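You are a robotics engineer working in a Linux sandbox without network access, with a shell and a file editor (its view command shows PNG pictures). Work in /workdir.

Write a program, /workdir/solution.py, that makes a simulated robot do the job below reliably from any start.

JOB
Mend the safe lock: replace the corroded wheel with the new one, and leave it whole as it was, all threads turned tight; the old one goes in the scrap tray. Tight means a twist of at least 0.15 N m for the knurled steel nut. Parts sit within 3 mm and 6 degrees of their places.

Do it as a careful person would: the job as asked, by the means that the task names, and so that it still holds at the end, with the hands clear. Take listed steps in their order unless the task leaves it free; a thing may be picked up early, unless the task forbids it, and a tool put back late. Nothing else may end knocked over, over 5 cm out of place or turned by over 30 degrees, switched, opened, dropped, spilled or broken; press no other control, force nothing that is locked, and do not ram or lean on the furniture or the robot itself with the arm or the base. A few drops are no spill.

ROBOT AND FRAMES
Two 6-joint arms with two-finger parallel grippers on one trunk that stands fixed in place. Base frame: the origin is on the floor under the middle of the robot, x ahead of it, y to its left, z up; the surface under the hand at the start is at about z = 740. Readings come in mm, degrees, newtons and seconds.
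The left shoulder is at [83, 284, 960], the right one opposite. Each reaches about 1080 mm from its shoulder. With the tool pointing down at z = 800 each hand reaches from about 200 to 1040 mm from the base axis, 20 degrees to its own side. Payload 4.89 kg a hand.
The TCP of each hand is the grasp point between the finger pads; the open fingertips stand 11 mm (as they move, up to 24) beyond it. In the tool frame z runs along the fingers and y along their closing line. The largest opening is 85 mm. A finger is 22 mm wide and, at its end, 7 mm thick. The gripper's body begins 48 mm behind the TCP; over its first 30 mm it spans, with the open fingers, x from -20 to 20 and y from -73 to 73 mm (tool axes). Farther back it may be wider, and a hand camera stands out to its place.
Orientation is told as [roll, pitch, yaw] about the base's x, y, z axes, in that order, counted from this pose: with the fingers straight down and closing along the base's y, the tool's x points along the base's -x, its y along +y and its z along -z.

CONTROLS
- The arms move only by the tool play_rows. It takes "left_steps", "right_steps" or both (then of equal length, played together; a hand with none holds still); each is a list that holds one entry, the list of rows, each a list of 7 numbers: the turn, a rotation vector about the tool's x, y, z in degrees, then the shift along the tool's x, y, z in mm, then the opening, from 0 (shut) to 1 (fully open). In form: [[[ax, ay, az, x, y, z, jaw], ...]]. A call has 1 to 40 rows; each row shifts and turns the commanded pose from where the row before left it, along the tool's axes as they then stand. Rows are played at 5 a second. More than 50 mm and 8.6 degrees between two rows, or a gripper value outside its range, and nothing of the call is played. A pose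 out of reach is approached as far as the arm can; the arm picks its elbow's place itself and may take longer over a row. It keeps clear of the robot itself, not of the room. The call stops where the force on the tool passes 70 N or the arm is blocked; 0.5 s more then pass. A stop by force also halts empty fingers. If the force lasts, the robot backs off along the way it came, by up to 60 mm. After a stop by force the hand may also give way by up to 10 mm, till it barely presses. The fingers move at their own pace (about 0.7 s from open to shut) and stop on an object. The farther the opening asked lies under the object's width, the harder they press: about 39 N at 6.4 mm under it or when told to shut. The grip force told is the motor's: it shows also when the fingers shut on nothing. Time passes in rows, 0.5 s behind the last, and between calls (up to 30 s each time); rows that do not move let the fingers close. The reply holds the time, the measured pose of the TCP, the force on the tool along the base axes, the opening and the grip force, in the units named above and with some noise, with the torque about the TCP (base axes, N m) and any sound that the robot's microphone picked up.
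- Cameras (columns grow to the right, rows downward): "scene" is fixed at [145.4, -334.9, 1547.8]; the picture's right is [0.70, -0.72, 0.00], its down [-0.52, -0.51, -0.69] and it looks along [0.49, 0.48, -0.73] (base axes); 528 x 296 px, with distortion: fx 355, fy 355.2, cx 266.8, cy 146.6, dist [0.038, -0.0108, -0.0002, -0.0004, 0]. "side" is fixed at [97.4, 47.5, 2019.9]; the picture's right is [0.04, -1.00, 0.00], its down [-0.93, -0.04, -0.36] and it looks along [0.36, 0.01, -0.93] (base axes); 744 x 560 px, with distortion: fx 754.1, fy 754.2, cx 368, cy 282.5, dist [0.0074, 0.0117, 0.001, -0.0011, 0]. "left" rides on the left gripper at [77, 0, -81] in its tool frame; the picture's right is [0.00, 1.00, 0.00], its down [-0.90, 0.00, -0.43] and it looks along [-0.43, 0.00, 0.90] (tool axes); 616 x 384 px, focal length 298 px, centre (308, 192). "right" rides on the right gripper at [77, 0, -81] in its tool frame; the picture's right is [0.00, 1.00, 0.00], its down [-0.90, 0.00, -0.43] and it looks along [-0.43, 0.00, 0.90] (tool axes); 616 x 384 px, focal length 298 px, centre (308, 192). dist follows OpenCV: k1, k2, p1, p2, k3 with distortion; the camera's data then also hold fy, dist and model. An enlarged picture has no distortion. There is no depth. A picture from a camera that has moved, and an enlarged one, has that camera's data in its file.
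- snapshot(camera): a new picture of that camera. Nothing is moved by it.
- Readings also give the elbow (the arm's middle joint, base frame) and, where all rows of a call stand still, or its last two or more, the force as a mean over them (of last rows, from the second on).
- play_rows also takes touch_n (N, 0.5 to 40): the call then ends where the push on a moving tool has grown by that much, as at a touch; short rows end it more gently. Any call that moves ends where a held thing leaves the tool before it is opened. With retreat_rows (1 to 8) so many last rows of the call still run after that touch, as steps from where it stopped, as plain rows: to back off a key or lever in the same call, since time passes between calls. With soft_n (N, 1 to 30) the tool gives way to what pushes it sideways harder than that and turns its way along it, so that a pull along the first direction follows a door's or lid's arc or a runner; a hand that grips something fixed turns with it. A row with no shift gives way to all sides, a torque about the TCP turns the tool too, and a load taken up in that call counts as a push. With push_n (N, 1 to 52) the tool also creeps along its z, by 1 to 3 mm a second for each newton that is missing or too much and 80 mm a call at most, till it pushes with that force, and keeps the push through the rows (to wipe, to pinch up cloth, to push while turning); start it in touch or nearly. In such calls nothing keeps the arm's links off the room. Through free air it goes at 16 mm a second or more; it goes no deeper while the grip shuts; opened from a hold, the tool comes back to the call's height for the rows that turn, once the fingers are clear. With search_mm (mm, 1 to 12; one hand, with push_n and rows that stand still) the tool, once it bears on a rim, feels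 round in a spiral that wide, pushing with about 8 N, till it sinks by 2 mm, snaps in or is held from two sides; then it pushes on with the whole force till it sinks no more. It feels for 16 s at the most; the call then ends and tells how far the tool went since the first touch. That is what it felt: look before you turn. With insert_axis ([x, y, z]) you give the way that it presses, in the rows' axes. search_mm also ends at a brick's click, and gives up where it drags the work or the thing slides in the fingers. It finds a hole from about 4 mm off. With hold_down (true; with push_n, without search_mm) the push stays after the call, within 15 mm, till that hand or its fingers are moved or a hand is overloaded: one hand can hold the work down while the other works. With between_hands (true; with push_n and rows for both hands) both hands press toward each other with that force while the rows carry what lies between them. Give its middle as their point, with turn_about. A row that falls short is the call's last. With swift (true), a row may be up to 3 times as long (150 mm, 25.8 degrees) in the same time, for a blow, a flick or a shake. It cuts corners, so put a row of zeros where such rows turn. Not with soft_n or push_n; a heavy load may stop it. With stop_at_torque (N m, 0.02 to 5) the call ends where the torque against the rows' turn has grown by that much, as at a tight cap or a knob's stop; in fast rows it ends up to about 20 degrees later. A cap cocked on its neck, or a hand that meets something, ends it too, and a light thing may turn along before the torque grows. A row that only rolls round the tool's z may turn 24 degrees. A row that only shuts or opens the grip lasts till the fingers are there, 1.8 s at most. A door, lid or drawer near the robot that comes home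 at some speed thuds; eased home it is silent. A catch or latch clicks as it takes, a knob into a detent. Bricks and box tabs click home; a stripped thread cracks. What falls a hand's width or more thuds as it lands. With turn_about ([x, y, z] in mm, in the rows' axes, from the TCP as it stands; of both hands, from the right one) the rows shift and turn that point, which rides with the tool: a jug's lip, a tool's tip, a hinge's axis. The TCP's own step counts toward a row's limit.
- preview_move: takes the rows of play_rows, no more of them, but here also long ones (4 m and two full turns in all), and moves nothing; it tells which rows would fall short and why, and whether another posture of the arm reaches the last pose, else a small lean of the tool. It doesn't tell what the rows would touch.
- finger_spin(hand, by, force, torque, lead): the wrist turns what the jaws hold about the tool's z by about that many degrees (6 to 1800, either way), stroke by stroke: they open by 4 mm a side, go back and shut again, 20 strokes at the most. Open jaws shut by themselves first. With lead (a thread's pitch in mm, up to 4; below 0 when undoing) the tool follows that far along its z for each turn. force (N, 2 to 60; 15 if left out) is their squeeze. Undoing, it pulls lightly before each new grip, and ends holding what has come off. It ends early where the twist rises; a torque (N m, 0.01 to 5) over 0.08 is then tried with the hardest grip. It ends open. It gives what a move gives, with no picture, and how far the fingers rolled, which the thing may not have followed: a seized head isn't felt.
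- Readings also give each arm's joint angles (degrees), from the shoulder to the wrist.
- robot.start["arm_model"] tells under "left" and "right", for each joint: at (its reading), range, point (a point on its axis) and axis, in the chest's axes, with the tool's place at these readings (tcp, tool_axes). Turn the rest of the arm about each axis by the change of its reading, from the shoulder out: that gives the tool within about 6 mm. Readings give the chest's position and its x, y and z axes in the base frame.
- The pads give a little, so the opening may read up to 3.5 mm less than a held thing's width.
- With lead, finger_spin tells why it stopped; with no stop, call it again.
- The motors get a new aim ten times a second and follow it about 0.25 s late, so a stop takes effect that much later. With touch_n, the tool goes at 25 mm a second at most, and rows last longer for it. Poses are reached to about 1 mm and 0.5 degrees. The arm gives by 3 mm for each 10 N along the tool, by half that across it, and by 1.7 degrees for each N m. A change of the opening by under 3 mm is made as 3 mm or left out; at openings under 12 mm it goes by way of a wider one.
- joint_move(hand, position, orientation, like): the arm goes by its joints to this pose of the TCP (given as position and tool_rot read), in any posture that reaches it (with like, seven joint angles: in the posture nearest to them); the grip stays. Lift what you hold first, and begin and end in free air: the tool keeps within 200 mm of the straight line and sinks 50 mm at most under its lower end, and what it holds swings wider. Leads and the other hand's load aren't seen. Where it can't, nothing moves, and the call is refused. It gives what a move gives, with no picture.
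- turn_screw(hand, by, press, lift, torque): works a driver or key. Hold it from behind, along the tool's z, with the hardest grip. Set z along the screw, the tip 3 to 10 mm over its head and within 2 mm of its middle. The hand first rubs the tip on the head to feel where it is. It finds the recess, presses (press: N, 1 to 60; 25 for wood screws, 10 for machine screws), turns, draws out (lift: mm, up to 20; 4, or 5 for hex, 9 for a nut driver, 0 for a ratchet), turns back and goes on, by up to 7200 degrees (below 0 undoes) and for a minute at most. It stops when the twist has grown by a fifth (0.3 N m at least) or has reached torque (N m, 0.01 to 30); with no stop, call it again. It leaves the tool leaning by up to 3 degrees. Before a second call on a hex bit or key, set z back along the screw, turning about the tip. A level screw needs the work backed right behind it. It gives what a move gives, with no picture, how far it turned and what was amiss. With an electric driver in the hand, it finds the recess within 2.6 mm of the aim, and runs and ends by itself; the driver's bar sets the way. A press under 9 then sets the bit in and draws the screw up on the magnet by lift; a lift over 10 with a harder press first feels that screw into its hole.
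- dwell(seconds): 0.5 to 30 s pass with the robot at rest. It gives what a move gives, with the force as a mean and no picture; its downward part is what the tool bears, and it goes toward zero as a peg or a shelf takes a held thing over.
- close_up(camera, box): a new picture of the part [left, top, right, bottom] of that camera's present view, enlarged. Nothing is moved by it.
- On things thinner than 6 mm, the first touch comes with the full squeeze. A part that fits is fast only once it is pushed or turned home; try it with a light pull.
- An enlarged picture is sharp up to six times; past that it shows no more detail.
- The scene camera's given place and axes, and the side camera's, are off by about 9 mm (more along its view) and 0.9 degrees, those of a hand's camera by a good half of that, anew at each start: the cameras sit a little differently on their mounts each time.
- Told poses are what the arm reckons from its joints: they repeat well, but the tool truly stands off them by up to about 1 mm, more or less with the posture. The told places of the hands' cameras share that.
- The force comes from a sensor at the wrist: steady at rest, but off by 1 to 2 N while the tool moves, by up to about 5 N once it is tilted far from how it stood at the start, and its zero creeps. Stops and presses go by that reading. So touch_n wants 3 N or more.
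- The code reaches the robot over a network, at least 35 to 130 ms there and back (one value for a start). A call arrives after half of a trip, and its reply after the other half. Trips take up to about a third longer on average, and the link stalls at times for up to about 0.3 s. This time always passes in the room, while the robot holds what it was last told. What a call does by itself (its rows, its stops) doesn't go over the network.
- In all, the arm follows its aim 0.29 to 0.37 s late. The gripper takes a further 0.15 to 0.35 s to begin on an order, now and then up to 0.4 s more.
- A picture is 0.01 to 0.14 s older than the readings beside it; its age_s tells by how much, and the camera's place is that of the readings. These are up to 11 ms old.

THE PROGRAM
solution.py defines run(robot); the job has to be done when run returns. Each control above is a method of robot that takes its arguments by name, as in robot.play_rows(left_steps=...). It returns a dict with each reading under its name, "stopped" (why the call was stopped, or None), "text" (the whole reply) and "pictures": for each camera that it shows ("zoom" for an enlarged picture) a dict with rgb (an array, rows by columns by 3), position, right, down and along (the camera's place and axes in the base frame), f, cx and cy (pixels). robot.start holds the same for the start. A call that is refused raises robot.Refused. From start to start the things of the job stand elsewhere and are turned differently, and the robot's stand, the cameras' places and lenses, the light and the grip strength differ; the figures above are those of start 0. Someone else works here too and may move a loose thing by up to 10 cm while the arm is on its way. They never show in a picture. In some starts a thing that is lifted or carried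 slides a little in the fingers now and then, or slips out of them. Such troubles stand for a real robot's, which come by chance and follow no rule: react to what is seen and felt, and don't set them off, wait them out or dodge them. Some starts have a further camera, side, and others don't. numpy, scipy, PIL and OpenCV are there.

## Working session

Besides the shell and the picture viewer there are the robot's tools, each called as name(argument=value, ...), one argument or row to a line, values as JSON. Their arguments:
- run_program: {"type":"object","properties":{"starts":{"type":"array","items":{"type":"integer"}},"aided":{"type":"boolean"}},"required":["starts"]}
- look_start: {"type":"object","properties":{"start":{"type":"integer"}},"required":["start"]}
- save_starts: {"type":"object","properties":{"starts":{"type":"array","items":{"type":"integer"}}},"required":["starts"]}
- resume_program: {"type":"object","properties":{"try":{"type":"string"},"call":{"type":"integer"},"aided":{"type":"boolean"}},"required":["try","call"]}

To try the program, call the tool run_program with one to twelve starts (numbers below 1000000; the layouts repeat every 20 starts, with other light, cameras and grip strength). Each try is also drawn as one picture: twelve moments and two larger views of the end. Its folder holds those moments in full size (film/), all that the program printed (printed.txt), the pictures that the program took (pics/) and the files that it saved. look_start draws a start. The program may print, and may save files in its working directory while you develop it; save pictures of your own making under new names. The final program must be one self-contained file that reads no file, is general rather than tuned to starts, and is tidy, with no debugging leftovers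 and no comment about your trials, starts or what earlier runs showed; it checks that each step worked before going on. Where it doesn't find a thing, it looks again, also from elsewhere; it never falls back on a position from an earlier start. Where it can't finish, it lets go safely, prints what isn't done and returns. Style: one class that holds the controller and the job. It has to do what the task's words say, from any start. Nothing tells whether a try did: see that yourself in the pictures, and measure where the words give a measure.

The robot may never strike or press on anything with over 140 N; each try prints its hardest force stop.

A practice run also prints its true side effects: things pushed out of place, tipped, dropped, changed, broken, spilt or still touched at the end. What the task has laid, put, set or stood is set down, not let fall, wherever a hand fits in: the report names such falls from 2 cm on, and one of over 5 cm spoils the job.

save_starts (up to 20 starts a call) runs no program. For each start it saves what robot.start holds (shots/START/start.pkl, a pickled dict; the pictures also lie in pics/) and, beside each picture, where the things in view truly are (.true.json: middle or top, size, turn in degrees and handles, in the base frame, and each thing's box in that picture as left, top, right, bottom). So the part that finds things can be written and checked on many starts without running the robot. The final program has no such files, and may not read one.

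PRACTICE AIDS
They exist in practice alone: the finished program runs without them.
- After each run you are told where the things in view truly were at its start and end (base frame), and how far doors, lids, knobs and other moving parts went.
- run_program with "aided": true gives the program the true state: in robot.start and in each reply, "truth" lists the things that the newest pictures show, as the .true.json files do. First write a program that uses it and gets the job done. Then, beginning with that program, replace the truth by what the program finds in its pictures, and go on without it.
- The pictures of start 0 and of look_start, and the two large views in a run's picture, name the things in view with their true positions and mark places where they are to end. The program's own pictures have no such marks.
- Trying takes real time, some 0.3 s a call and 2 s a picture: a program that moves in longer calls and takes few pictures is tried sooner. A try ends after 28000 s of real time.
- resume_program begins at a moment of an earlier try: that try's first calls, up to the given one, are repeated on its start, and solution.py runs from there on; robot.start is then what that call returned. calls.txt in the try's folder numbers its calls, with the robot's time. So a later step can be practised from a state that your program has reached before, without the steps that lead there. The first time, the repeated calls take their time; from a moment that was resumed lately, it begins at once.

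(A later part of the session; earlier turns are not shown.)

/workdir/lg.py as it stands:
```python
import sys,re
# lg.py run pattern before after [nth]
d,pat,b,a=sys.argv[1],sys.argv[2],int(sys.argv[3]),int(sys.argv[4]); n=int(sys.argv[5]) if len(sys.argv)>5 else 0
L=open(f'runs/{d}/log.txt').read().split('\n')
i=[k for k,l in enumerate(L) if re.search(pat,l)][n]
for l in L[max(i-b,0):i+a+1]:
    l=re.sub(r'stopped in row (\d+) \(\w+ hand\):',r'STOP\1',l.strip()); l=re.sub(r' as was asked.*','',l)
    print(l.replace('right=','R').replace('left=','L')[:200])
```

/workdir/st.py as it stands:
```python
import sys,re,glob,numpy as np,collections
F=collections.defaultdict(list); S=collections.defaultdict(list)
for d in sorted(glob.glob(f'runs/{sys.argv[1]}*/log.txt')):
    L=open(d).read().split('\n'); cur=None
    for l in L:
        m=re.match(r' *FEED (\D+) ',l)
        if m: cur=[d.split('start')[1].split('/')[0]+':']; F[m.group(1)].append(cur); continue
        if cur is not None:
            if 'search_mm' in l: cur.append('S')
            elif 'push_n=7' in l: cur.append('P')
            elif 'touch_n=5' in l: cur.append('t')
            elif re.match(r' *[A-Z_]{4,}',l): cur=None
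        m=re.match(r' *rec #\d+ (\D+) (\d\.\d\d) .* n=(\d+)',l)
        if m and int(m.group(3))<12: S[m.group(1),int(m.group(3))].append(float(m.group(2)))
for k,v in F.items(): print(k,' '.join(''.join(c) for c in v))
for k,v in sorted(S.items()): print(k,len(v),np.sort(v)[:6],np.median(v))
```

run_program(
  starts=[0,1,2,3,4,5,6,12,13,16],
  aided=true,
)

```text
start 0: the program ran to its end; ended at 815 s after 419 calls; force stops 0; side effects: none; picture: runs/018_start0/film.png
truly, at the start (base frame, mm): wheel middle [512.0, 248.0, 761.0], turned -107.0 degrees; safe lock cover middle [635.0, 20.0, 784.0], turned -90.0 degrees; knurled steel nut middle [662.0, 62.0, 809.0], turned -90.0 degrees; knurled steel nut middle [608.0, -22.0, 809.0], turned -90.0 degrees; scrap top [546.0, -200.0, 744.0], turned -65.0 degrees; scrap tray middle [546.0, -200.0, 752.0], turned -65.0 degrees; safe lock parts board middle [596.0, 301.0, 748.0], turned -107.0 degrees; safe lock plate middle [635.0, 20.0, 775.0], turned -90.0 degrees; safe lock leaflet middle [865.0, 20.0, 873.0], turned -90.0 degrees
truly, at the end (base frame, mm): 
Starting the step anew: the nut slipped out of the fingers.
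Starting the step anew: the nut slipped out of the fingers.
Starting the step anew: the cover slipped out of the fingers.
Starting the step anew: the drop arm slipped out of the fingers.
Starting the step anew: the fingers missed the drop arm.
Starting the step anew: the fingers missed the drop arm.
Starting the step anew: the fingers missed the drop arm.
Starting the step anew: the fingers missed the drop arm.
Starting the step anew: the fingers missed the drop arm.
Starting the step anew: the fingers missed the drop arm.
The job is not done: the fingers missed the drop arm. Not in the lock: nut, nut, cover, drop arm, new wheel.

start 1: the program ran to its end; ended at 1884 s after 923 calls; force stops 0; side effects: none; picture: runs/018_start1/film.png
truly, at the start (base frame, mm): wheel middle [573.0, 139.0, 761.0], turned -102.0 degrees; safe lock cover middle [735.0, -80.0, 784.0], turned -90.0 degrees; knurled steel nut middle [762.0, -38.0, 809.0], turned -90.0 degrees; knurled steel nut middle [708.0, -122.0, 809.0], turned -90.0 degrees; scrap top [734.0, -285.0, 744.0], turned -58.0 degrees; scrap tray middle [734.0, -285.0, 752.0], turned -58.0 degrees; safe lock parts board middle [652.0, 199.0, 748.0], turned -102.0 degrees; safe lock plate middle [735.0, -80.0, 775.0], turned -90.0 degrees
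truly, at the end (base frame, mm): wheel middle [735.0, -67.0, 777.0], turned -90.0 degrees; safe lock cover middle [735.0, -81.0, 784.0], turned -90.0 degrees; knurled steel nut middle [761.0, -38.0, 809.0], turned -24.0 degrees; knurled steel nut middle [708.0, -123.0, 809.0], turned 13.0 degrees; corroded wheel middle [734.0, -256.0, 748.0], turned -90.0 degrees; scrap top [734.0, -285.0, 744.0], turned -58.0 degrees; scrap tray middle [734.0, -285.0, 752.0], turned -58.0 degrees; safe lock parts board middle [652.0, 199.0, 748.0], turned -102.0 degrees
Starting the step anew: the nut slipped out of the fingers.
Starting the step anew: the drop arm slipped out of the fingers.
Starting the step anew: the fingers missed the drop arm.
Starting the step anew: the corroded wheel slipped out of the fingers.
Starting the step anew: the new wheel slipped out of the fingers.
Starting the step anew: the drive cam slipped out of the fingers.
Starting the step anew: the drop arm slipped out of the fingers.
Starting the step anew: the nut slipped out of the fingers.
Starting the step anew: the nut slipped out of the fingers.
The lock is mended and shut, and the corroded wheel lies in the scrap tray.

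start 2: the program ran to its end; ended at 1355 s after 767 calls; force stops 0; side effects: none; picture: runs/018_start2/film.png
truly, at the start (base frame, mm): wheel middle [541.0, 236.0, 761.0], turned -89.0 degrees; safe lock cover middle [685.0, 70.0, 784.0], turned -90.0 degrees; knurled steel nut middle [712.0, 112.0, 809.0], turned -90.0 degrees; knurled steel nut middle [658.0, 28.0, 809.0], turned -90.0 degrees; scrap top [675.0, -123.0, 744.0], turned -127.0 degrees; safe lock parts board middle [605.0, 313.0, 748.0], turned -89.0 degrees; scrap tray middle [675.0, -123.0, 752.0], turned -127.0 degrees; safe lock leaflet middle [897.0, 112.0, 873.0], turned -86.0 degrees; safe lock plate middle [685.0, 70.0, 775.0], turned -90.0 degrees
truly, at the end (base frame, mm): wheel middle [685.0, 84.0, 759.0], turned -90.0 degrees; wheel middle [685.0, 84.0, 768.0], turned -90.0 degrees; wheel middle [685.0, 83.0, 777.0], turned -90.0 degrees; drive cam middle [685.0, 84.0, 786.0], turned -90.0 degrees; blue drop arm middle [488.0, -179.0, 746.0], turned 118.0 degrees; safe lock cover middle [456.0, 22.0, 772.0], turned -89.0 degrees; knurled steel nut middle [579.0, 31.0, 751.0], turned 83.0 degrees; knurled steel nut middle [565.0, 59.0, 746.0], turned -108.0 degrees; corroded wheel middle [675.0, -123.0, 748.0], turned -89.0 degrees; scrap top [675.0, -124.0, 744.0], turned -127.0 degrees; safe lock parts board middle [605.0, 313.0, 748.0], turned -89.0 degrees; scrap tray middle [675.0, -124.0, 752.0], turned -127.0 degrees
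Starting the step anew: the nut slipped out of the fingers.
Starting the step anew: the cover slipped out of the fingers.
Starting the step anew: the drop arm slipped out of the fingers.
Starting the step anew: the corroded wheel slipped out of the fingers.
Starting the step anew: the new wheel slipped out of the fingers.
Starting the step anew: the drive cam slipped out of the fingers.
Starting the step anew: the drop arm could not be approached.
Starting the step anew: the drop arm could not be approached.
Starting the step anew: the drop arm could not be approached.
Starting the step anew: the drop arm could not be approached.
Starting the step anew: the drop arm could not be approached.
Starting the step anew: the drop arm could not be approached.
Starting the step anew: the drop arm could not be approached.
The job is not done: the drop arm could not be approached. Not in the lock: nut, nut, cover, drop arm, corroded wheel.

start 3: the program ran to its end; ended at 1826 s after 990 calls; force stops 3, the hardest at 108 N; side effects: none; picture: runs/018_start3/film.png
truly, at the start (base frame, mm): wheel middle [587.0, 176.0, 761.0], turned -92.0 degrees; safe lock cover middle [735.0, -30.0, 784.0], turned -90.0 degrees; knurled steel nut middle [762.0, 12.0, 809.0], turned -90.0 degrees; knurled steel nut middle [708.0, -72.0, 809.0], turned -90.0 degrees; scrap top [721.0, -190.0, 744.0], turned -110.0 degrees; safe lock parts board middle [655.0, 248.0, 748.0], turned -92.0 degrees; scrap tray middle [721.0, -190.0, 752.0], turned -110.0 degrees; safe lock plate middle [735.0, -30.0, 775.0], turned -90.0 degrees
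truly, at the end (base frame, mm): wheel middle [743.0, -14.0, 777.0], turned -91.0 degrees; safe lock cover middle [744.0, -27.0, 784.0], turned -91.0 degrees; knurled steel nut middle [771.0, 14.0, 809.0], turned 147.0 degrees; knurled steel nut middle [716.0, -69.0, 809.0], turned -39.0 degrees; corroded wheel middle [721.0, -190.0, 748.0], turned -91.0 degrees; scrap top [721.0, -190.0, 744.0], turned -110.0 degrees; safe lock parts board middle [655.0, 248.0, 748.0], turned -92.0 degrees; scrap tray middle [721.0, -190.0, 752.0], turned -110.0 degrees
Starting the step anew: the nut slipped out of the fingers.
Starting the step anew: the nut slipped out of the fingers.
Starting the step anew: the cover slipped out of the fingers.
Starting the step anew: the right hand did not get to where it was sent.
Starting the step anew: the right hand did not get to where it was sent.
Starting the step anew: the right hand did not get to where it was sent.
Starting the step anew: the right hand did not get to where it was sent.
Starting the step anew: the drop arm slipped out of the fingers.
Starting the step anew: the drive cam slipped out of the fingers.
Starting the step anew: the corroded wheel slipped out of the fingers.
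Starting the step anew: the drive cam slipped out of the fingers.
Starting the step anew: the drop arm slipped out of the fingers.
Starting the step anew: the nut slipped out of the fingers.
The lock is mended and shut, and the corroded wheel lies in the scrap tray.

start 4: the program ran to its end; ended at 1763 s after 878 calls; force stops 0; side effects: none; picture: runs/018_start4/film.png
truly, at the start (base frame, mm): wheel middle [493.0, 208.0, 761.0], turned -82.0 degrees; safe lock cover middle [635.0, 20.0, 784.0], turned -90.0 degrees; knurled steel nut middle [662.0, 62.0, 809.0], turned -90.0 degrees; knurled steel nut middle [608.0, -22.0, 809.0], turned -90.0 degrees; scrap top [638.0, -196.0, 744.0], turned -123.0 degrees; scrap tray middle [638.0, -196.0, 752.0], turned -123.0 degrees; safe lock plate middle [635.0, 20.0, 775.0], turned -90.0 degrees; safe lock parts board middle [547.0, 291.0, 748.0], turned -82.0 degrees; safe lock leaflet middle [867.0, 37.0, 873.0], turned -86.0 degrees
truly, at the end (base frame, mm): wheel middle [635.0, 33.0, 777.0], turned -91.0 degrees; safe lock cover middle [635.0, 20.0, 784.0], turned -90.0 degrees; knurled steel nut middle [661.0, 61.0, 809.0], turned -89.0 degrees; knurled steel nut middle [572.0, 36.0, 751.0], turned -148.0 degrees; corroded wheel middle [638.0, -198.0, 748.0], turned -88.0 degrees; scrap top [638.0, -198.0, 744.0], turned -123.0 degrees; safe lock parts board middle [547.0, 291.0, 748.0], turned -82.0 degrees; scrap tray middle [638.0, -198.0, 752.0], turned -123.0 degrees
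Starting the step anew: the cover slipped out of the fingers.
Starting the step anew: the drop arm slipped out of the fingers.
Starting the step anew: the drive cam slipped out of the fingers.
Starting the step anew: the corroded wheel slipped out of the fingers.
Starting the step anew: the drive cam slipped out of the fingers.
Starting the step anew: the cover slipped out of the fingers.
Starting the step anew: the nut slipped out of the fingers.
Starting the step anew: the nut could not be approached.
Starting the step anew: the nut could not be approached.
Starting the step anew: the nut could not be approached.
Starting the step anew: the nut could not be approached.
Starting the step anew: the right hand did not get to where it was sent.
Starting the step anew: the right hand did not get to where it was sent.
The job is not done: the right hand did not get to where it was sent. Not in the lock: nut, corroded wheel.

start 5: the program ran to its end; ended at 1458 s after 750 calls; force stops 0; side effects: none; picture: runs/018_start5/film.png
truly, at the start (base frame, mm): wheel middle [521.0, 237.0, 761.0], turned -101.0 degrees; safe lock cover middle [635.0, 70.0, 784.0], turned -90.0 degrees; knurled steel nut middle [662.0, 112.0, 809.0], turned -90.0 degrees; knurled steel nut middle [608.0, 28.0, 809.0], turned -90.0 degrees; scrap top [548.0, -137.0, 744.0], turned -102.0 degrees; scrap tray middle [548.0, -137.0, 752.0], turned -102.0 degrees; safe lock parts board middle [599.0, 298.0, 748.0], turned -101.0 degrees; safe lock plate middle [635.0, 70.0, 775.0], turned -90.0 degrees
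truly, at the end (base frame, mm): wheel middle [635.0, 84.0, 777.0], turned -91.0 degrees; safe lock cover middle [635.0, 70.0, 784.0], turned -91.0 degrees; knurled steel nut middle [663.0, 112.0, 809.0], turned 53.0 degrees; knurled steel nut middle [608.0, 28.0, 809.0], turned 15.0 degrees; corroded wheel middle [547.0, -137.0, 748.0], turned -91.0 degrees; scrap top [548.0, -137.0, 744.0], turned -102.0 degrees; safe lock parts board middle [599.0, 298.0, 748.0], turned -101.0 degrees; scrap tray middle [548.0, -137.0, 752.0], turned -102.0 degrees
Starting the step anew: the nut slipped out of the fingers.
Starting the step anew: the nut slipped out of the fingers.
Starting the step anew: the cover slipped out of the fingers.
Starting the step anew: the drive cam slipped out of the fingers.
Starting the step anew: the new wheel slipped out of the fingers.
Starting the step anew: the drive cam slipped out of the fingers.
Starting the step anew: the cover slipped out of the fingers.
Starting the step anew: the nut slipped out of the fingers.
The lock is mended and shut, and the corroded wheel lies in the scrap tray.

start 6: the program ran to its end; ended at 1019 s after 493 calls; force stops 0; side effects: none; picture: runs/018_start6/film.png
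truly, at the start (base frame, mm): wheel middle [593.0, 223.0, 761.0], turned -90.0 degrees; safe lock cover middle [735.0, 20.0, 784.0], turned -90.0 degrees; knurled steel nut middle [762.0, 62.0, 809.0], turned -90.0 degrees; knurled steel nut middle [708.0, -22.0, 809.0], turned -90.0 degrees; scrap top [705.0, -237.0, 744.0], turned -121.0 degrees; safe lock parts board middle [658.0, 297.0, 748.0], turned -90.0 degrees; scrap tray middle [705.0, -237.0, 752.0], turned -121.0 degrees; safe lock plate middle [735.0, 20.0, 775.0], turned -90.0 degrees; safe lock leaflet middle [952.0, -3.0, 873.0], turned -87.0 degrees
truly, at the end (base frame, mm): wheel middle [735.0, 34.0, 759.0], turned -90.0 degrees; wheel middle [735.0, 34.0, 768.0], turned -90.0 degrees; wheel middle [593.0, 223.0, 761.0], turned -90.0 degrees; drive cam middle [735.0, 34.0, 786.0], turned -91.0 degrees; blue drop arm middle [716.0, -28.0, 760.0], turned -98.0 degrees; safe lock cover middle [518.0, 95.0, 772.0], turned 157.0 degrees; knurled steel nut middle [613.0, -75.0, 746.0], turned -104.0 degrees; knurled steel nut middle [672.0, 110.0, 746.0], turned 51.0 degrees; corroded wheel middle [735.0, 34.0, 777.0], turned -91.0 degrees; scrap top [705.0, -237.0, 744.0], turned -121.0 degrees; safe lock parts board middle [658.0, 297.0, 748.0], turned -90.0 degrees; scrap tray middle [705.0, -237.0, 752.0], turned -121.0 degrees
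Starting the step anew: the nut slipped out of the fingers.
Starting the step anew: the nut slipped out of the fingers.
Starting the step anew: the cover slipped out of the fingers.
Starting the step anew: the drop arm slipped out of the fingers.
Starting the step anew: the drop arm could not be approached.
Starting the step anew: the drop arm could not be approached.
Starting the step anew: the drop arm could not be approached.
Starting the step anew: the drop arm could not be approached.
Starting the step anew: the right hand did not get to where it was sent.
Starting the step anew: the right hand did not get to where it was sent.
The job is not done: the right hand did not get to where it was sent. Not in the lock: nut, nut, cover, drop arm, new wheel.

start 12: the program ran to its end; ended at 1415 s after 764 calls; force stops 0; side effects: none; picture: runs/018_start12/film.png
truly, at the start (base frame, mm): wheel middle [480.0, 174.0, 761.0], turned -97.0 degrees; safe lock cover middle [635.0, -30.0, 784.0], turned -90.0 degrees; knurled steel nut middle [662.0, 12.0, 809.0], turned -90.0 degrees; knurled steel nut middle [608.0, -72.0, 809.0], turned -90.0 degrees; scrap top [549.0, -215.0, 744.0], turned -63.0 degrees; safe lock parts board middle [554.0, 241.0, 748.0], turned -97.0 degrees; scrap tray middle [549.0, -215.0, 752.0], turned -63.0 degrees; safe lock leaflet middle [846.0, -11.0, 873.0], turned -86.0 degrees; safe lock plate middle [635.0, -30.0, 775.0], turned -90.0 degrees
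truly, at the end (base frame, mm): wheel middle [635.0, -16.0, 777.0], turned -90.0 degrees; safe lock cover middle [635.0, -30.0, 784.0], turned -90.0 degrees; knurled steel nut middle [607.0, -72.0, 809.0], turned -114.0 degrees; knurled steel nut middle [662.0, 12.0, 809.0], turned 51.0 degrees; corroded wheel middle [549.0, -215.0, 748.0], turned -91.0 degrees; scrap top [549.0, -215.0, 744.0], turned -63.0 degrees; safe lock parts board middle [554.0, 241.0, 748.0], turned -97.0 degrees; scrap tray middle [549.0, -215.0, 752.0], turned -63.0 degrees
Starting the step anew: the nut slipped out of the fingers.
Starting the step anew: the nut slipped out of the fingers.
Starting the step anew: the drop arm slipped out of the fingers.
Starting the step anew: the drive cam slipped out of the fingers.
Starting the step anew: the drive cam slipped out of the fingers.
Starting the step anew: the cover slipped out of the fingers.
Starting the step anew: the nut slipped out of the fingers.
Starting the step anew: the nut slipped out of the fingers.
The lock is mended and shut, and the corroded wheel lies in the scrap tray.

start 13: the program ran to its end; ended at 4111 s after 2092 calls; force stops 0; side effects: sl nut0 on the floor; picture: runs/018_start13/film.png
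truly, at the start (base frame, mm): wheel middle [566.0, 210.0, 761.0], turned -74.0 degrees; safe lock cover middle [685.0, 70.0, 784.0], turned -90.0 degrees; knurled steel nut middle [712.0, 112.0, 809.0], turned -90.0 degrees; knurled steel nut middle [658.0, 28.0, 809.0], turned -90.0 degrees; scrap top [708.0, -164.0, 744.0], turned -76.0 degrees; scrap tray middle [708.0, -164.0, 752.0], turned -76.0 degrees; safe lock parts board middle [609.0, 300.0, 748.0], turned -74.0 degrees; safe lock plate middle [685.0, 70.0, 775.0], turned -90.0 degrees
truly, at the end (base frame, mm): wheel middle [685.0, 84.0, 777.0], turned -90.0 degrees; safe lock cover middle [685.0, 70.0, 784.0], turned -90.0 degrees; knurled steel nut middle [1001.0, -52.0, 6.0], turned -116.0 degrees; knurled steel nut middle [562.0, 70.0, 746.0], turned -92.0 degrees; corroded wheel middle [708.0, -164.0, 748.0], turned -90.0 degrees; scrap top [708.0, -164.0, 744.0], turned -76.0 degrees; safe lock parts board middle [609.0, 300.0, 748.0], turned -74.0 degrees; scrap tray middle [708.0, -164.0, 752.0], turned -76.0 degrees
Starting the step anew: the nut slipped out of the fingers.
Starting the step anew: the nut slipped out of the fingers.
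Starting the step anew: the nut was not found.
Starting the step anew: the cover slipped out of the fingers.
Starting the step anew: the drop arm slipped out of the fingers.
Starting the step anew: the corroded wheel slipped out of the fingers.
Starting the step anew: the new wheel slipped out of the fingers.
Starting the step anew: the drop arm slipped out of the fingers.
Starting the step anew: the nut slipped out of the fingers.
Starting the step anew: the nut could not be approached.
Starting the step anew: the nut was not found.
Starting the step anew: the nut was not found.
Starting the step anew: the nut was not found.
Starting the step anew: the nut was not found.
Starting the step anew: the nut could not be approached.
The job is not done: the left hand did not get to where it was sent. Not in the lock: nut, nut, corroded wheel.

start 16: the program ran to its end; ended at 596 s after 315 calls; force stops 0; side effects: sl lever is still touched; picture: runs/018_start16/film.png
truly, at the start (base frame, mm): wheel middle [523.0, 173.0, 761.0], turned -85.0 degrees; safe lock cover middle [635.0, -30.0, 784.0], turned -90.0 degrees; knurled steel nut middle [662.0, 12.0, 809.0], turned -90.0 degrees; knurled steel nut middle [608.0, -72.0, 809.0], turned -90.0 degrees; scrap top [665.0, -286.0, 744.0], turned -118.0 degrees; safe lock parts board middle [582.0, 253.0, 748.0], turned -85.0 degrees; safe lock plate middle [635.0, -30.0, 775.0], turned -90.0 degrees; scrap tray middle [665.0, -286.0, 752.0], turned -118.0 degrees; safe lock leaflet middle [858.0, -23.0, 873.0], turned -88.0 degrees
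truly, at the end (base frame, mm): wheel middle [635.0, -16.0, 759.0], turned -90.0 degrees; wheel middle [635.0, -16.0, 768.0], turned -90.0 degrees; wheel middle [523.0, 173.0, 761.0], turned -85.0 degrees; drive cam middle [635.0, -16.0, 786.0], turned -90.0 degrees; blue drop arm middle [408.0, 85.0, 842.0], turned -137.0 degrees; safe lock cover middle [405.0, -77.0, 772.0], turned -90.0 degrees; knurled steel nut middle [517.0, -119.0, 746.0], turned -116.0 degrees; knurled steel nut middle [523.0, -38.0, 746.0], turned -94.0 degrees; corroded wheel middle [635.0, -16.0, 777.0], turned -90.0 degrees; scrap top [665.0, -286.0, 744.0], turned -118.0 degrees; safe lock parts board middle [582.0, 253.0, 748.0], turned -85.0 degrees; safe lock plate middle [635.0, -30.0, 775.0], turned -90.0 degrees
Starting the step anew: the nut slipped out of the fingers.
Starting the step anew: the cover slipped out of the fingers.
Starting the step anew: the drop arm slipped out of the fingers.
Starting the step anew: the right hand did not get to where it was sent.
Starting the step anew: the right hand did not get to where it was sent.
Starting the step anew: the right hand did not get to where it was sent.
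Starting the step anew: the right hand did not get to where it was sent.
Starting the step anew: the right hand did not get to where it was sent.
Starting the step anew: the right hand did not get to where it was sent.
The job is not done: the right hand did not get to where it was sent. Not in the lock: nut, nut, cover, drop arm, new wheel.
The hand stays where it is: the right hand did not get to where it was sent.
```

```bash
cd /workdir && rm -f runs/00*/v*.pkl runs/01[0-4]*/v*.pkl; for k in 0 1 3; do python3 lg.py 018_start3 "SETBACK.*did not get" 5 2 $k | grep -v "rec #"| cut -c1-185; echo; done; python3 lg.py 018_start3 "SETBACK.*did not get" 0 40 3 | grep "inspect cover\|held\|cross"; echo == 16; python3 lg.py 018_start16 "SETBACK.*did not get" 12 6 0 | cut -c1-185
```

```text
c277 R8 t525 [736.2 -78.6 150.0|r0.0 p0.3 y0.1] F -0.2 0.5 -0.1 Tz 0.0 w 85.3 0.0
inspect cover [721.9 -27.7 73.6|r-178.3 p9.6 y172.8] err [  2.   -0.3 -14. ] true tilt 10 yaw -8.0
c279 R17 t531 [732.2 -37.9 106.1|r-1.7 p0.3 y-89.7] F 1.1 0.0 3.2 Tz -0.04 w 33.6 0.1 stops so far: 1, the hardest at 84 N STOP17 the force on the tool passed its limit at 8
!!! SETBACK approach the right hand did not get to where it was sent
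RECOVER
c280 R1 t532 [732.0 -37.4 105.3|r-0.8 p0.2 y-89.8] F 0.5 -0.6 3.4 Tz -0.02 w 39.7 0.2 stops so far: 1, the hardest at 84 N

c298 R8 t566 [740.7 -79.4 148.5|r-0.2 p0.0 y-0.1] F 0.1 0.7 0.2 Tz -0.02 w 85.3 0.1 stops so far: 1, the hardest at 84 N
inspect cover [727.6 -26.4 71.4|r-175.6 p7.1 y175.2] err [  1.4  -1.2 -14.3] true tilt 8 yaw -5.0
c300 R17 t573 [735.0 -39.1 100.3|r-1.2 p0.7 y-89.3] F 0.1 0.0 -0.8 Tz -0.02 w 40.7 0.1 stops so far: 2, the hardest at 108 N STOP17 the force on the tool passed its limit at 1
!!! SETBACK approach the right hand did not get to where it was sent
RECOVER
c301 R1 t574 [733.8 -38.7 102.0|r-1.2 p0.7 y-89.3] F 0.2 0.1 0.0 Tz -0.03 w 46.4 0.1 stops so far: 2, the hardest at 108 N

c320 R8 t613 [751.1 -79.0 147.5|r0.2 p-0.2 y0.2] F -0.1 0.7 0.2 Tz 0.0 w 85.3 0.1 stops so far: 3, the hardest at 108 N
inspect cover [731.3 -27.2 80.0|r179.6 p-2.5 y179.6] err [-13.1   1.    4.1] true tilt 0 yaw -1.0
c322 R28 t623 [721.9 -25.3 85.8|r0.1 p0.0 y180.0] F -1.8 -0.4 4.5 Tz 0.0 w 29.6 0.0 stops so far: 3, the hardest at 108 N STOP28 the held thing left the tool; the commanded
!!! SETBACK approach the right hand did not get to where it was sent
RECOVER
c323 R1 t624 [722.2 -25.7 85.3|r0.1 p-0.1 y180.0] F 0.5 -0.7 1.7 Tz -0.02 w 35.7 0.1 stops so far: 3, the hardest at 108 N

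inspect cover None err [-13.1   1.    4.1] true tilt 0 yaw -1.0
cross cover [742.4 -27.7 12.9|r-0.2 p0.0 y-0.8] err [-0.6  0.4  0.9] true tilt 0 yaw -1.0
inspect cover [743.0 -27.4 11.9|r0.2 p0.0 y-0.6] err [ 0.   0.5 -0.1] true tilt 0 yaw -1.0
== 16
rec #62 drop arm 0.81 [617.8 -67.2 41.4|r-162.6 p16.1 y-134.1] n=10 0.1s
held [1.8 13.4 -17.2|r180.0 p-2.9 y-0.3]
SET_ASIDE drop arm
SET_DOWN [464.4 69.9 14.3|r0.0 p75.0 y127.1]
c268 R40 t513 [481.3 55.3 109.7|r2.0 p68.0 y96.0] F 1.1 -0.1 -2.0 Tz -0.11 w 52.8 37.8
c269 R8 t516 [464.3 70.3 44.3|r-0.6 p74.9 y126.6] F 0.0 0.2 -2.3 Tz 0.01 w 52.8 37.8
c270 R5 touch_n=4 t517 [464.0 70.0 29.3|r-0.1 p74.8 y127.0] F 0.3 0.1 -2.4 Tz -0.03 w 52.8 36.9 STOP5 TOUCH
c271 R16 touch_n=4 t518 [464.3 70.5 29.1|r0.0 p74.7 y127.2] F 0.5 0.4 -2.9 Tz -0.04 w 52.8 37.5 STOP2 TOUCH
c272 R4 t520 [464.3 70.2 54.8|r-0.3 p74.9 y126.9] F 0.1 -0.1 -2.3 Tz -0.01 w 52.8 37.2
set_down -> False
SET_DOWN [378.3 104.1 14.3|r0.0 p75.0 y134.8]
c273 R10 t522 [395.6 97.2 107.0|r-0.1 p75.0 y132.9] F 0.3 0.0 -2.2 Tz -0.03 w 52.8 37.9
!!! SETBACK set_down the right hand did not get to where it was sent
RECOVER
c274 R6 touch_n=9 t524 [396.0 96.8 108.8|r-0.2 p75.0 y132.8] F 0.2 -0.1 -2.4 Tz 0.0 w 52.8 37.9
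SET_ASIDE drop arm
SET_DOWN [464.4 69.9 14.3|r0.0 p75.0 y127.1]
c275 R8 t526 [464.8 70.1 44.3|r-0.2 p74.9 y126.9] F -0.1 -0.3 -1.8 Tz 0.05 w 52.8 37.4
c276 R6 touch_n=4 t528 [464.6 70.1 29.1|r0.1 p74.7 y127.3] F 0.2 -0.3 -2.2 Tz 0.03 w 52.8 37.7 STOP6 TOUCH
```

```bash
cd /workdir && echo == 13;  grep -n "INJECT nut\|inspect nut\|cross nut \[\|SETBACK\|SET_DOWN.*p[1-9]" runs/018_start13/log.txt | sed -E 's/ +/ /g' | cut -c1-140 | head -42; echo == 4;  python3 lg.py 018_start4 "SETBACK.*could not be appr" 16 0 0 | cut -c1-140; python3 lg.py 018_start4 "SETBACK.*did not get" 2 0 0 | cut -c1-200;
```

```text
== 13
115:!!! INJECT nut out [-100.4 -9.3 42.6|r-0.0 p-0.3 y31.0] call 92
119:!!! SETBACK set_down the nut slipped out of the fingers
137: inspect nut None err [ 1. 0.5 40.6] true tilt 0 yaw 22.0
144: cross nut [580.3 63.8 2.5|r6.8 p-10.1 y-1.0] err [1.1 1.1 2.8] true tilt 0 yaw 22.0
149: inspect nut [578.5 62.7 -1.1|r0.2 p-0.4 y23.5] err [ 0.5 0.6 -0.6] true tilt 0 yaw 22.0
157: inspect nut None err [62.5 11.6 -0.6] true tilt 0 yaw 22.0
164: cross nut [516.9 52.8 4.1|r6.5 p-4.3 y-0.1] err [0.4 1. 4.6] true tilt 0 yaw 22.0
169: inspect nut [515.9 51.6 -0.9|r0.1 p0.2 y23.5] err [-0.1 0.6 -0.4] true tilt 0 yaw 22.0
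180: SET_DOWN [562.9 69.8 27.4|r0.0 p1.8 y-0.1]
253:!!! INJECT nut out [-16.4 5.8 84.8|r-0.1 p-0.8 y100.9] call 193
257:!!! SETBACK set_down the nut slipped out of the fingers
275: inspect nut None err [-3.1 0.1 18.8] true tilt 40 yaw 66.0
688:!!! SETBACK search the nut was not found
707: inspect nut None err [-3.1 0.1 18.8] true tilt 40 yaw 66.0
769: cross nut [668.3 71.4 67.0|r7.3 p-40.5 y0.7] err [ 0.1 0.5 -0.1] true tilt 40 yaw 66.0
774: inspect nut [668.0 71.1 66.2|r-40.3 p-5.8 y95.2] err [-0.1 0.2 -0.9] true tilt 40 yaw 66.0
785: SET_DOWN [576.1 -9.0 26.5|r0.0 p6.7 y-80.9]
812:!!! SETBACK set_down the cover slipped out of the fingers
877: SET_DOWN [575.1 -99.3 27.9|r0.0 p2.9 y-90.4]
883:!!! SETBACK set_down the drop arm slipped out of the fingers
931: SET_DOWN [575.4 -99.9 26.7|r-0.0 p1.1 y-90.0]
994:!!! SETBACK scrap the corroded wheel slipped out of the fingers
1098:!!! SETBACK feed the new wheel slipped out of the fingers
1215:!!! SETBACK feed the drop arm slipped out of the fingers
1331: inspect nut [575.6 -2.0 -0.6|r0.3 p-0.7 y0.1] err [ 0.5 -0. -0.1] true tilt 0 yaw -21.0
1344:!!! INJECT nut in [-38.2 -12.0 84.5|r0.0 p-0.8 y75.6] call 767
1348:!!! SETBACK feed the nut slipped out of the fingers
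1367: inspect nut None err [92.5 -4.9 84.9] true tilt 0 yaw -2.0
1429: cross nut [651.5 30.3 38.7|r-0.1 p88.1 y179.9] err [ 83. -39.7 33. ] true tilt 0 yaw -2.0
1434: inspect nut None err [ 83. -39.7 32.9] true tilt 0 yaw -2.0
1442: inspect nut None err [ 83. -39.7 32.9] true tilt 0 yaw -2.0
1507: cross nut [650.9 40.2 52.0|r-0.1 p89.5 y-179.9] err [ 82.4 -29.8 46.1] true tilt 0 yaw -2.0
1512: inspect nut None err [ 82.4 -29.9 46. ] true tilt 0 yaw -2.0
1520: inspect nut None err [ 82.4 -29.9 46. ] true tilt 0 yaw -2.0
1577: cross nut [633.8 89.9 48.9|r-0.1 p88.8 y0.1] err [78.3 20. 43.1] true tilt 0 yaw -2.0
1582: inspect nut None err [78.3 19.9 43. ] true tilt 0 yaw -2.0
1590: inspect nut [633.5 99.4 57.4|r73.0 p6.1 y88.2] err [77.7 29.4 53.3] true tilt 0 yaw -2.0
1598: inspect nut [634.3 96.6 56.5|r73.2 p6.2 y88.5] err [78.6 26.6 52.4] true tilt 0 yaw -2.0
1601:!!! SETBACK approach the nut could not be approached
1620: inspect nut [635.0 96.2 55.5|r73.6 p6.1 y88.3] err [79.2 26.2 51.3] true tilt 0 yaw -2.0
1628: inspect nut None err [79.2 26.2 51.3] true tilt 0 yaw -2.0
1682: cross nut [633.7 115.0 45.5|r0.3 p88.3 y0.3] err [78.2 45. 39.7] true tilt 0 yaw -2.0
== 4
LOCATE nut
c713 R31 t1427 [598.2 94.5 169.4|r-0.0 p0.1 y0.1] F -0.8 -0.4 -0.2 Tz 0.0 w 85.0 0.2
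c715 R8 t1430 [598.7 -5.3 169.1|r-0.0 p0.1 y0.1] F -0.7 0.9 0.3 Tz 0.01 w 85.0 0.0
rec #226 nut 0.60 [583.4 54.4 57.4|r73.3 p-3.1 y91.0] n=9 0.1s
rec #227 nut 0.59 [583.3 44.6 57.6|r72.3 p-18.3 y96.1] n=9 0.1s
inspect nut [583.2 54.4 57.8|r73.0 p-10.8 y93.3] err [17.5 18.4 48.7] true tilt 90 yaw -58.0
c717 R7 t1434 [584.0 54.3 107.1|r0.0 p0.2 y0.1] F -0.2 0.2 0.5 Tz 0.03 w 30.8 0.0
rec #228 nut 0.23 [575.2 57.9 57.8|r73.0 p-10.8 y93.5] n=1 0.1s
LOCATE nut
c719 R8 t1436 [598.4 104.7 167.6|r-0.0 p0.1 y0.1] F -0.3 -0.1 -0.5 Tz 0.01 w 85.0 0.1
c721 R8 t1438 [598.4 5.0 167.8|r-0.0 p0.1 y0.1] F -0.5 0.6 -0.1 Tz 0.02 w 85.0 0.0
rec #229 nut 0.57 [582.3 56.2 60.2|r73.2 p-3.2 y90.8] n=9 0.1s
rec #230 nut 0.60 [582.3 45.7 60.7|r72.1 p-18.3 y96.2] n=9 0.1s
inspect nut [582.5 46.0 59.9|r72.8 p-10.8 y93.4] err [16.7 10.  50.8] true tilt 90 yaw -58.0
c723 R30 t1447 [577.9 46.1 107.7|r-0.1 p20.1 y-179.9] F 1.5 0.4 -0.6 Tz 0.01 w 31.6 0.1
rec #231 nut 0.24 [580.0 53.8 59.9|r72.8 p-10.8 y93.4] n=1 0.1s
!!! SETBACK approach the nut could not be approached
inspect nut [568.7 41.7 10.6|r89.7 p-20.7 y32.5] err [ 0.1  0.2 -0.3] true tilt 90 yaw -58.0
c853 R13 t1712 [579.2 38.9 77.4|r2.8 p-0.1 y-57.6] F 5.0 5.3 37.2 Tz 0.02 w 34.3 8.8
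!!! SETBACK approach the right hand did not get to where it was sent
```

```bash
cd /workdir && for k in 0 2 4; do python3 lg.py 018_start0 "missed the drop" 13 0 $k| grep "inspect\|touch\|cross" | cut -c1-150; done; for s in 2 6; do echo == $s; python3 lg.py 018_start$s "SETBACK.*could not be appr" 5 0 0 | cut -c1-140; done; python3 lg.py 018_start6 "SETBACK.*did not get" 2 0 0 | cut -c1-200; echo == 3; python3 lg.py 018_start3 "INJECT cover out" 0 40 | grep "rec #\|cross\|inspect" | cut -c1-250; grep "rec #.*drop arm" runs/018_start0/log.txt | tail -2; python3 st.py 015 | tail -n +6
```

```text
inspect drop arm [575.4 17.1 -0.3|r0.4 p-0.9 y-7.2]
c311 R7 touch_n=4 t626 [572.5 30.4 30.3|r-0.4 p-0.0 y172.5] F 0.2 0.0 1.5 Tz 0.02 w 61.9 0.1 STOP6 TOUCH
inspect drop arm [576.0 16.5 -0.1|r0.1 p-1.2 y-7.0]
c345 R7 touch_n=4 t689 [572.1 30.0 30.3|r0.1 p-0.1 y-7.0] F -0.2 -0.4 0.7 Tz 0.0 w 61.9 0.0 STOP6 TOUCH
inspect drop arm [575.3 9.6 0.0|r0.3 p-1.3 y-7.0]
c379 R7 touch_n=4 t749 [573.8 10.0 35.6|r-1.5 p-0.2 y82.8] F 0.1 0.1 0.7 Tz 0.0 w 21.6 0.0 STOP5 TOUCH
== 2
rec #150 drop arm 0.91 [493.2 -192.7 1.9|r50.4 p69.2 y81.2] n=9 0.2s
rec #151 drop arm 0.96 [493.9 -190.5 0.9|r-1.7 p65.8 y27.5] n=9 0.2s
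inspect drop arm [492.4 -190.0 3.4|r5.1 p65.5 y35.0] err [0.6 2.2 0. ] true tilt 90 yaw 208.0
c511 R10 t939 [484.2 -181.3 49.7|r2.2 p0.0 y30.4] F 0.3 -0.2 0.5 Tz 0.01 w 62.4 0.0
rec #152 drop arm 0.40 [494.0 -188.9 3.4|r5.1 p65.5 y36.4] n=1 0.1s
!!! SETBACK approach the drop arm could not be approached
== 6
rec #123 drop arm 0.81 [700.1 5.9 43.7|r-150.9 p-67.9 y149.3] n=9 0.2s
rec #124 drop arm 0.55 [701.1 -5.7 37.6|r159.7 p-77.7 y-158.6] n=9 0.2s
inspect drop arm [701.1 6.3 40.8|r-154.4 p-68.5 y153.0] err [-17.9  47.4  16.9] true tilt 90 yaw -8.0
c372 R28 t819 [697.8 26.5 81.9|r9.4 p-0.3 y177.0] F 0.2 0.1 1.6 Tz 0.02 w 62.4 0.0
rec #125 drop arm 0.22 [711.5 -7.2 40.8|r-154.4 p-68.5 y152.4] n=1 0.1s
!!! SETBACK approach the drop arm could not be approached
LOCATE lock
c484 R29 t1004 [702.8 47.7 111.6|r28.4 p-0.1 y147.2] F 0.6 0.3 0.6 Tz 0.01 w 84.8 0.0
!!! SETBACK locate the right hand did not get to where it was sent
== 3
rec #74 lock 0.13 [732.5 -14.0 -0.0|r0.0 p-0.0 y0.2] n=3 1.0s
rec #75 lock 0.01 [727.9 -16.8 -0.0|r-0.0 p-0.0 y8.1] n=3 0.9s
inspect lock None
rec #76 cover 0.27 [711.1 -28.0 79.3|r6.5 p-2.1 y-6.1] n=9 0.3s
rec #77 cover 0.27 [696.6 -48.4 70.2|r-5.0 p4.9 y-9.7] n=9 0.3s
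inspect cover None err [-13.  -18.5  55.1] true tilt 10 yaw -8.0
rec #79 cover 0.31 [840.1 -121.6 65.2|r-2.7 p0.7 y-0.5] n=120 0.4s
rec #79 cover 0.46 [886.1 -122.9 62.4|r-177.6 p3.3 y177.4] n=120 0.4s
rec #79 cover 0.45 [878.4 -123.7 44.8|r-142.4 p83.9 y-144.1] n=288 0.8s
rec #80 cover 0.76 [729.3 -30.0 24.7|r1.4 p9.4 y172.8] n=120 0.4s
rec #80 cover 0.82 [719.3 -27.4 77.1|r176.0 p-11.2 y-7.3] n=120 0.3s
rec #80 cover 0.36 [735.0 -39.1 43.0|r145.4 p78.9 y-43.6] n=288 0.7s
cross cover [721.6 -27.9 73.6|r178.5 p-9.5 y-7.2] [729.5 -30.2 24.6|r1.3 p9.4 y172.8] err [  1.7  -0.4 -13.9] true tilt 10 yaw -8.0
rec #82 cover 0.81 [720.5 -27.7 74.9|r179.9 p10.9 y173.1] n=9 0.3s
rec #83 cover 0.83 [721.5 -29.0 74.0|r-179.7 p9.1 y173.0] n=9 0.3s
inspect cover [721.9 -27.7 73.6|r-178.3 p9.6 y172.8] err [  2.   -0.3 -14. ] true tilt 10 yaw -8.0
      rec #109 drop arm 0.85 [576.1 10.2 -2.4|r1.7 p-0.8 y-6.5] n=9 0.2s
      rec #110 drop arm 0.84 [575.2 9.7 -0.7|r0.2 p-1.2 y-7.0] n=1 0.1s
('corroded wheel', 9) 48 [0.73 0.75 0.76 0.77 0.77 0.77] 0.8
('corroded wheel', 10) 12 [0.74 0.74 0.74 0.74 0.74 0.75] 0.75
('cover', 1) 16 [0.06 0.14 0.65 0.69 0.69 0.72] 0.765
('cover', 9) 66 [0.06 0.09 0.1  0.1  0.12 0.12] 0.79
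('cover', 10) 38 [0.7  0.71 0.72 0.72 0.73 0.73] 0.76
('drive cam', 1) 13 [0.8  0.8  0.81 0.82 0.82 0.83] 0.83
('drive cam', 9) 50 [0.78 0.79 0.79 0.79 0.8  0.8 ] 0.83
('drive cam', 10) 36 [0.7  0.73 0.76 0.76 0.76 0.77] 0.8
('drop arm', 1) 12 [0.81 0.83 0.83 0.83 0.83 0.84] 0.845
('drop arm', 9) 48 [0.81 0.83 0.83 0.83 0.83 0.84] 0.875
('drop arm', 10) 36 [0.73 0.73 0.73 0.73 0.74 0.74] 0.77
('lock', 1) 168 [0.16 0.16 0.18 0.18 0.26 0.27] 0.65
('lock', 3) 174 [0.57 0.57 0.57 0.57 0.58 0.58] 0.65
('lock', 9) 120 [0.58 0.59 0.59 0.6  0.6  0.6 ] 0.67
('new wheel', 1) 12 [0.76 0.8  0.8  0.8  0.81 0.82] 0.82
('new wheel', 4) 432 [0. 0. 0. 0. 0. 0.] 0.0
('new wheel', 9) 48 [0.75 0.76 0.79 0.8  0.8  0.8 ] 0.82
('new wheel', 10) 24 [0.72 0.73 0.73 0.76 0.76 0.76] 0.78
('nut', 1) 25 [0.09 0.64 0.67 0.7  0.72 0.73] 0.74
('nut', 4) 2 [0.5  0.64] 0.5700000000000001
('nut', 9) 100 [0.09 0.11 0.64 0.65 0.68 0.7 ] 0.76
('nut', 10) 72 [0.76 0.77 0.78 0.79 0.79 0.79] 0.84
('scrap tray', 1) 12 [0.56 0.62 0.64 0.66 0.67 0.69] 0.69
('scrap tray', 3) 72 [0.59 0.6  0.6  0.6  0.6  0.61] 0.72
```

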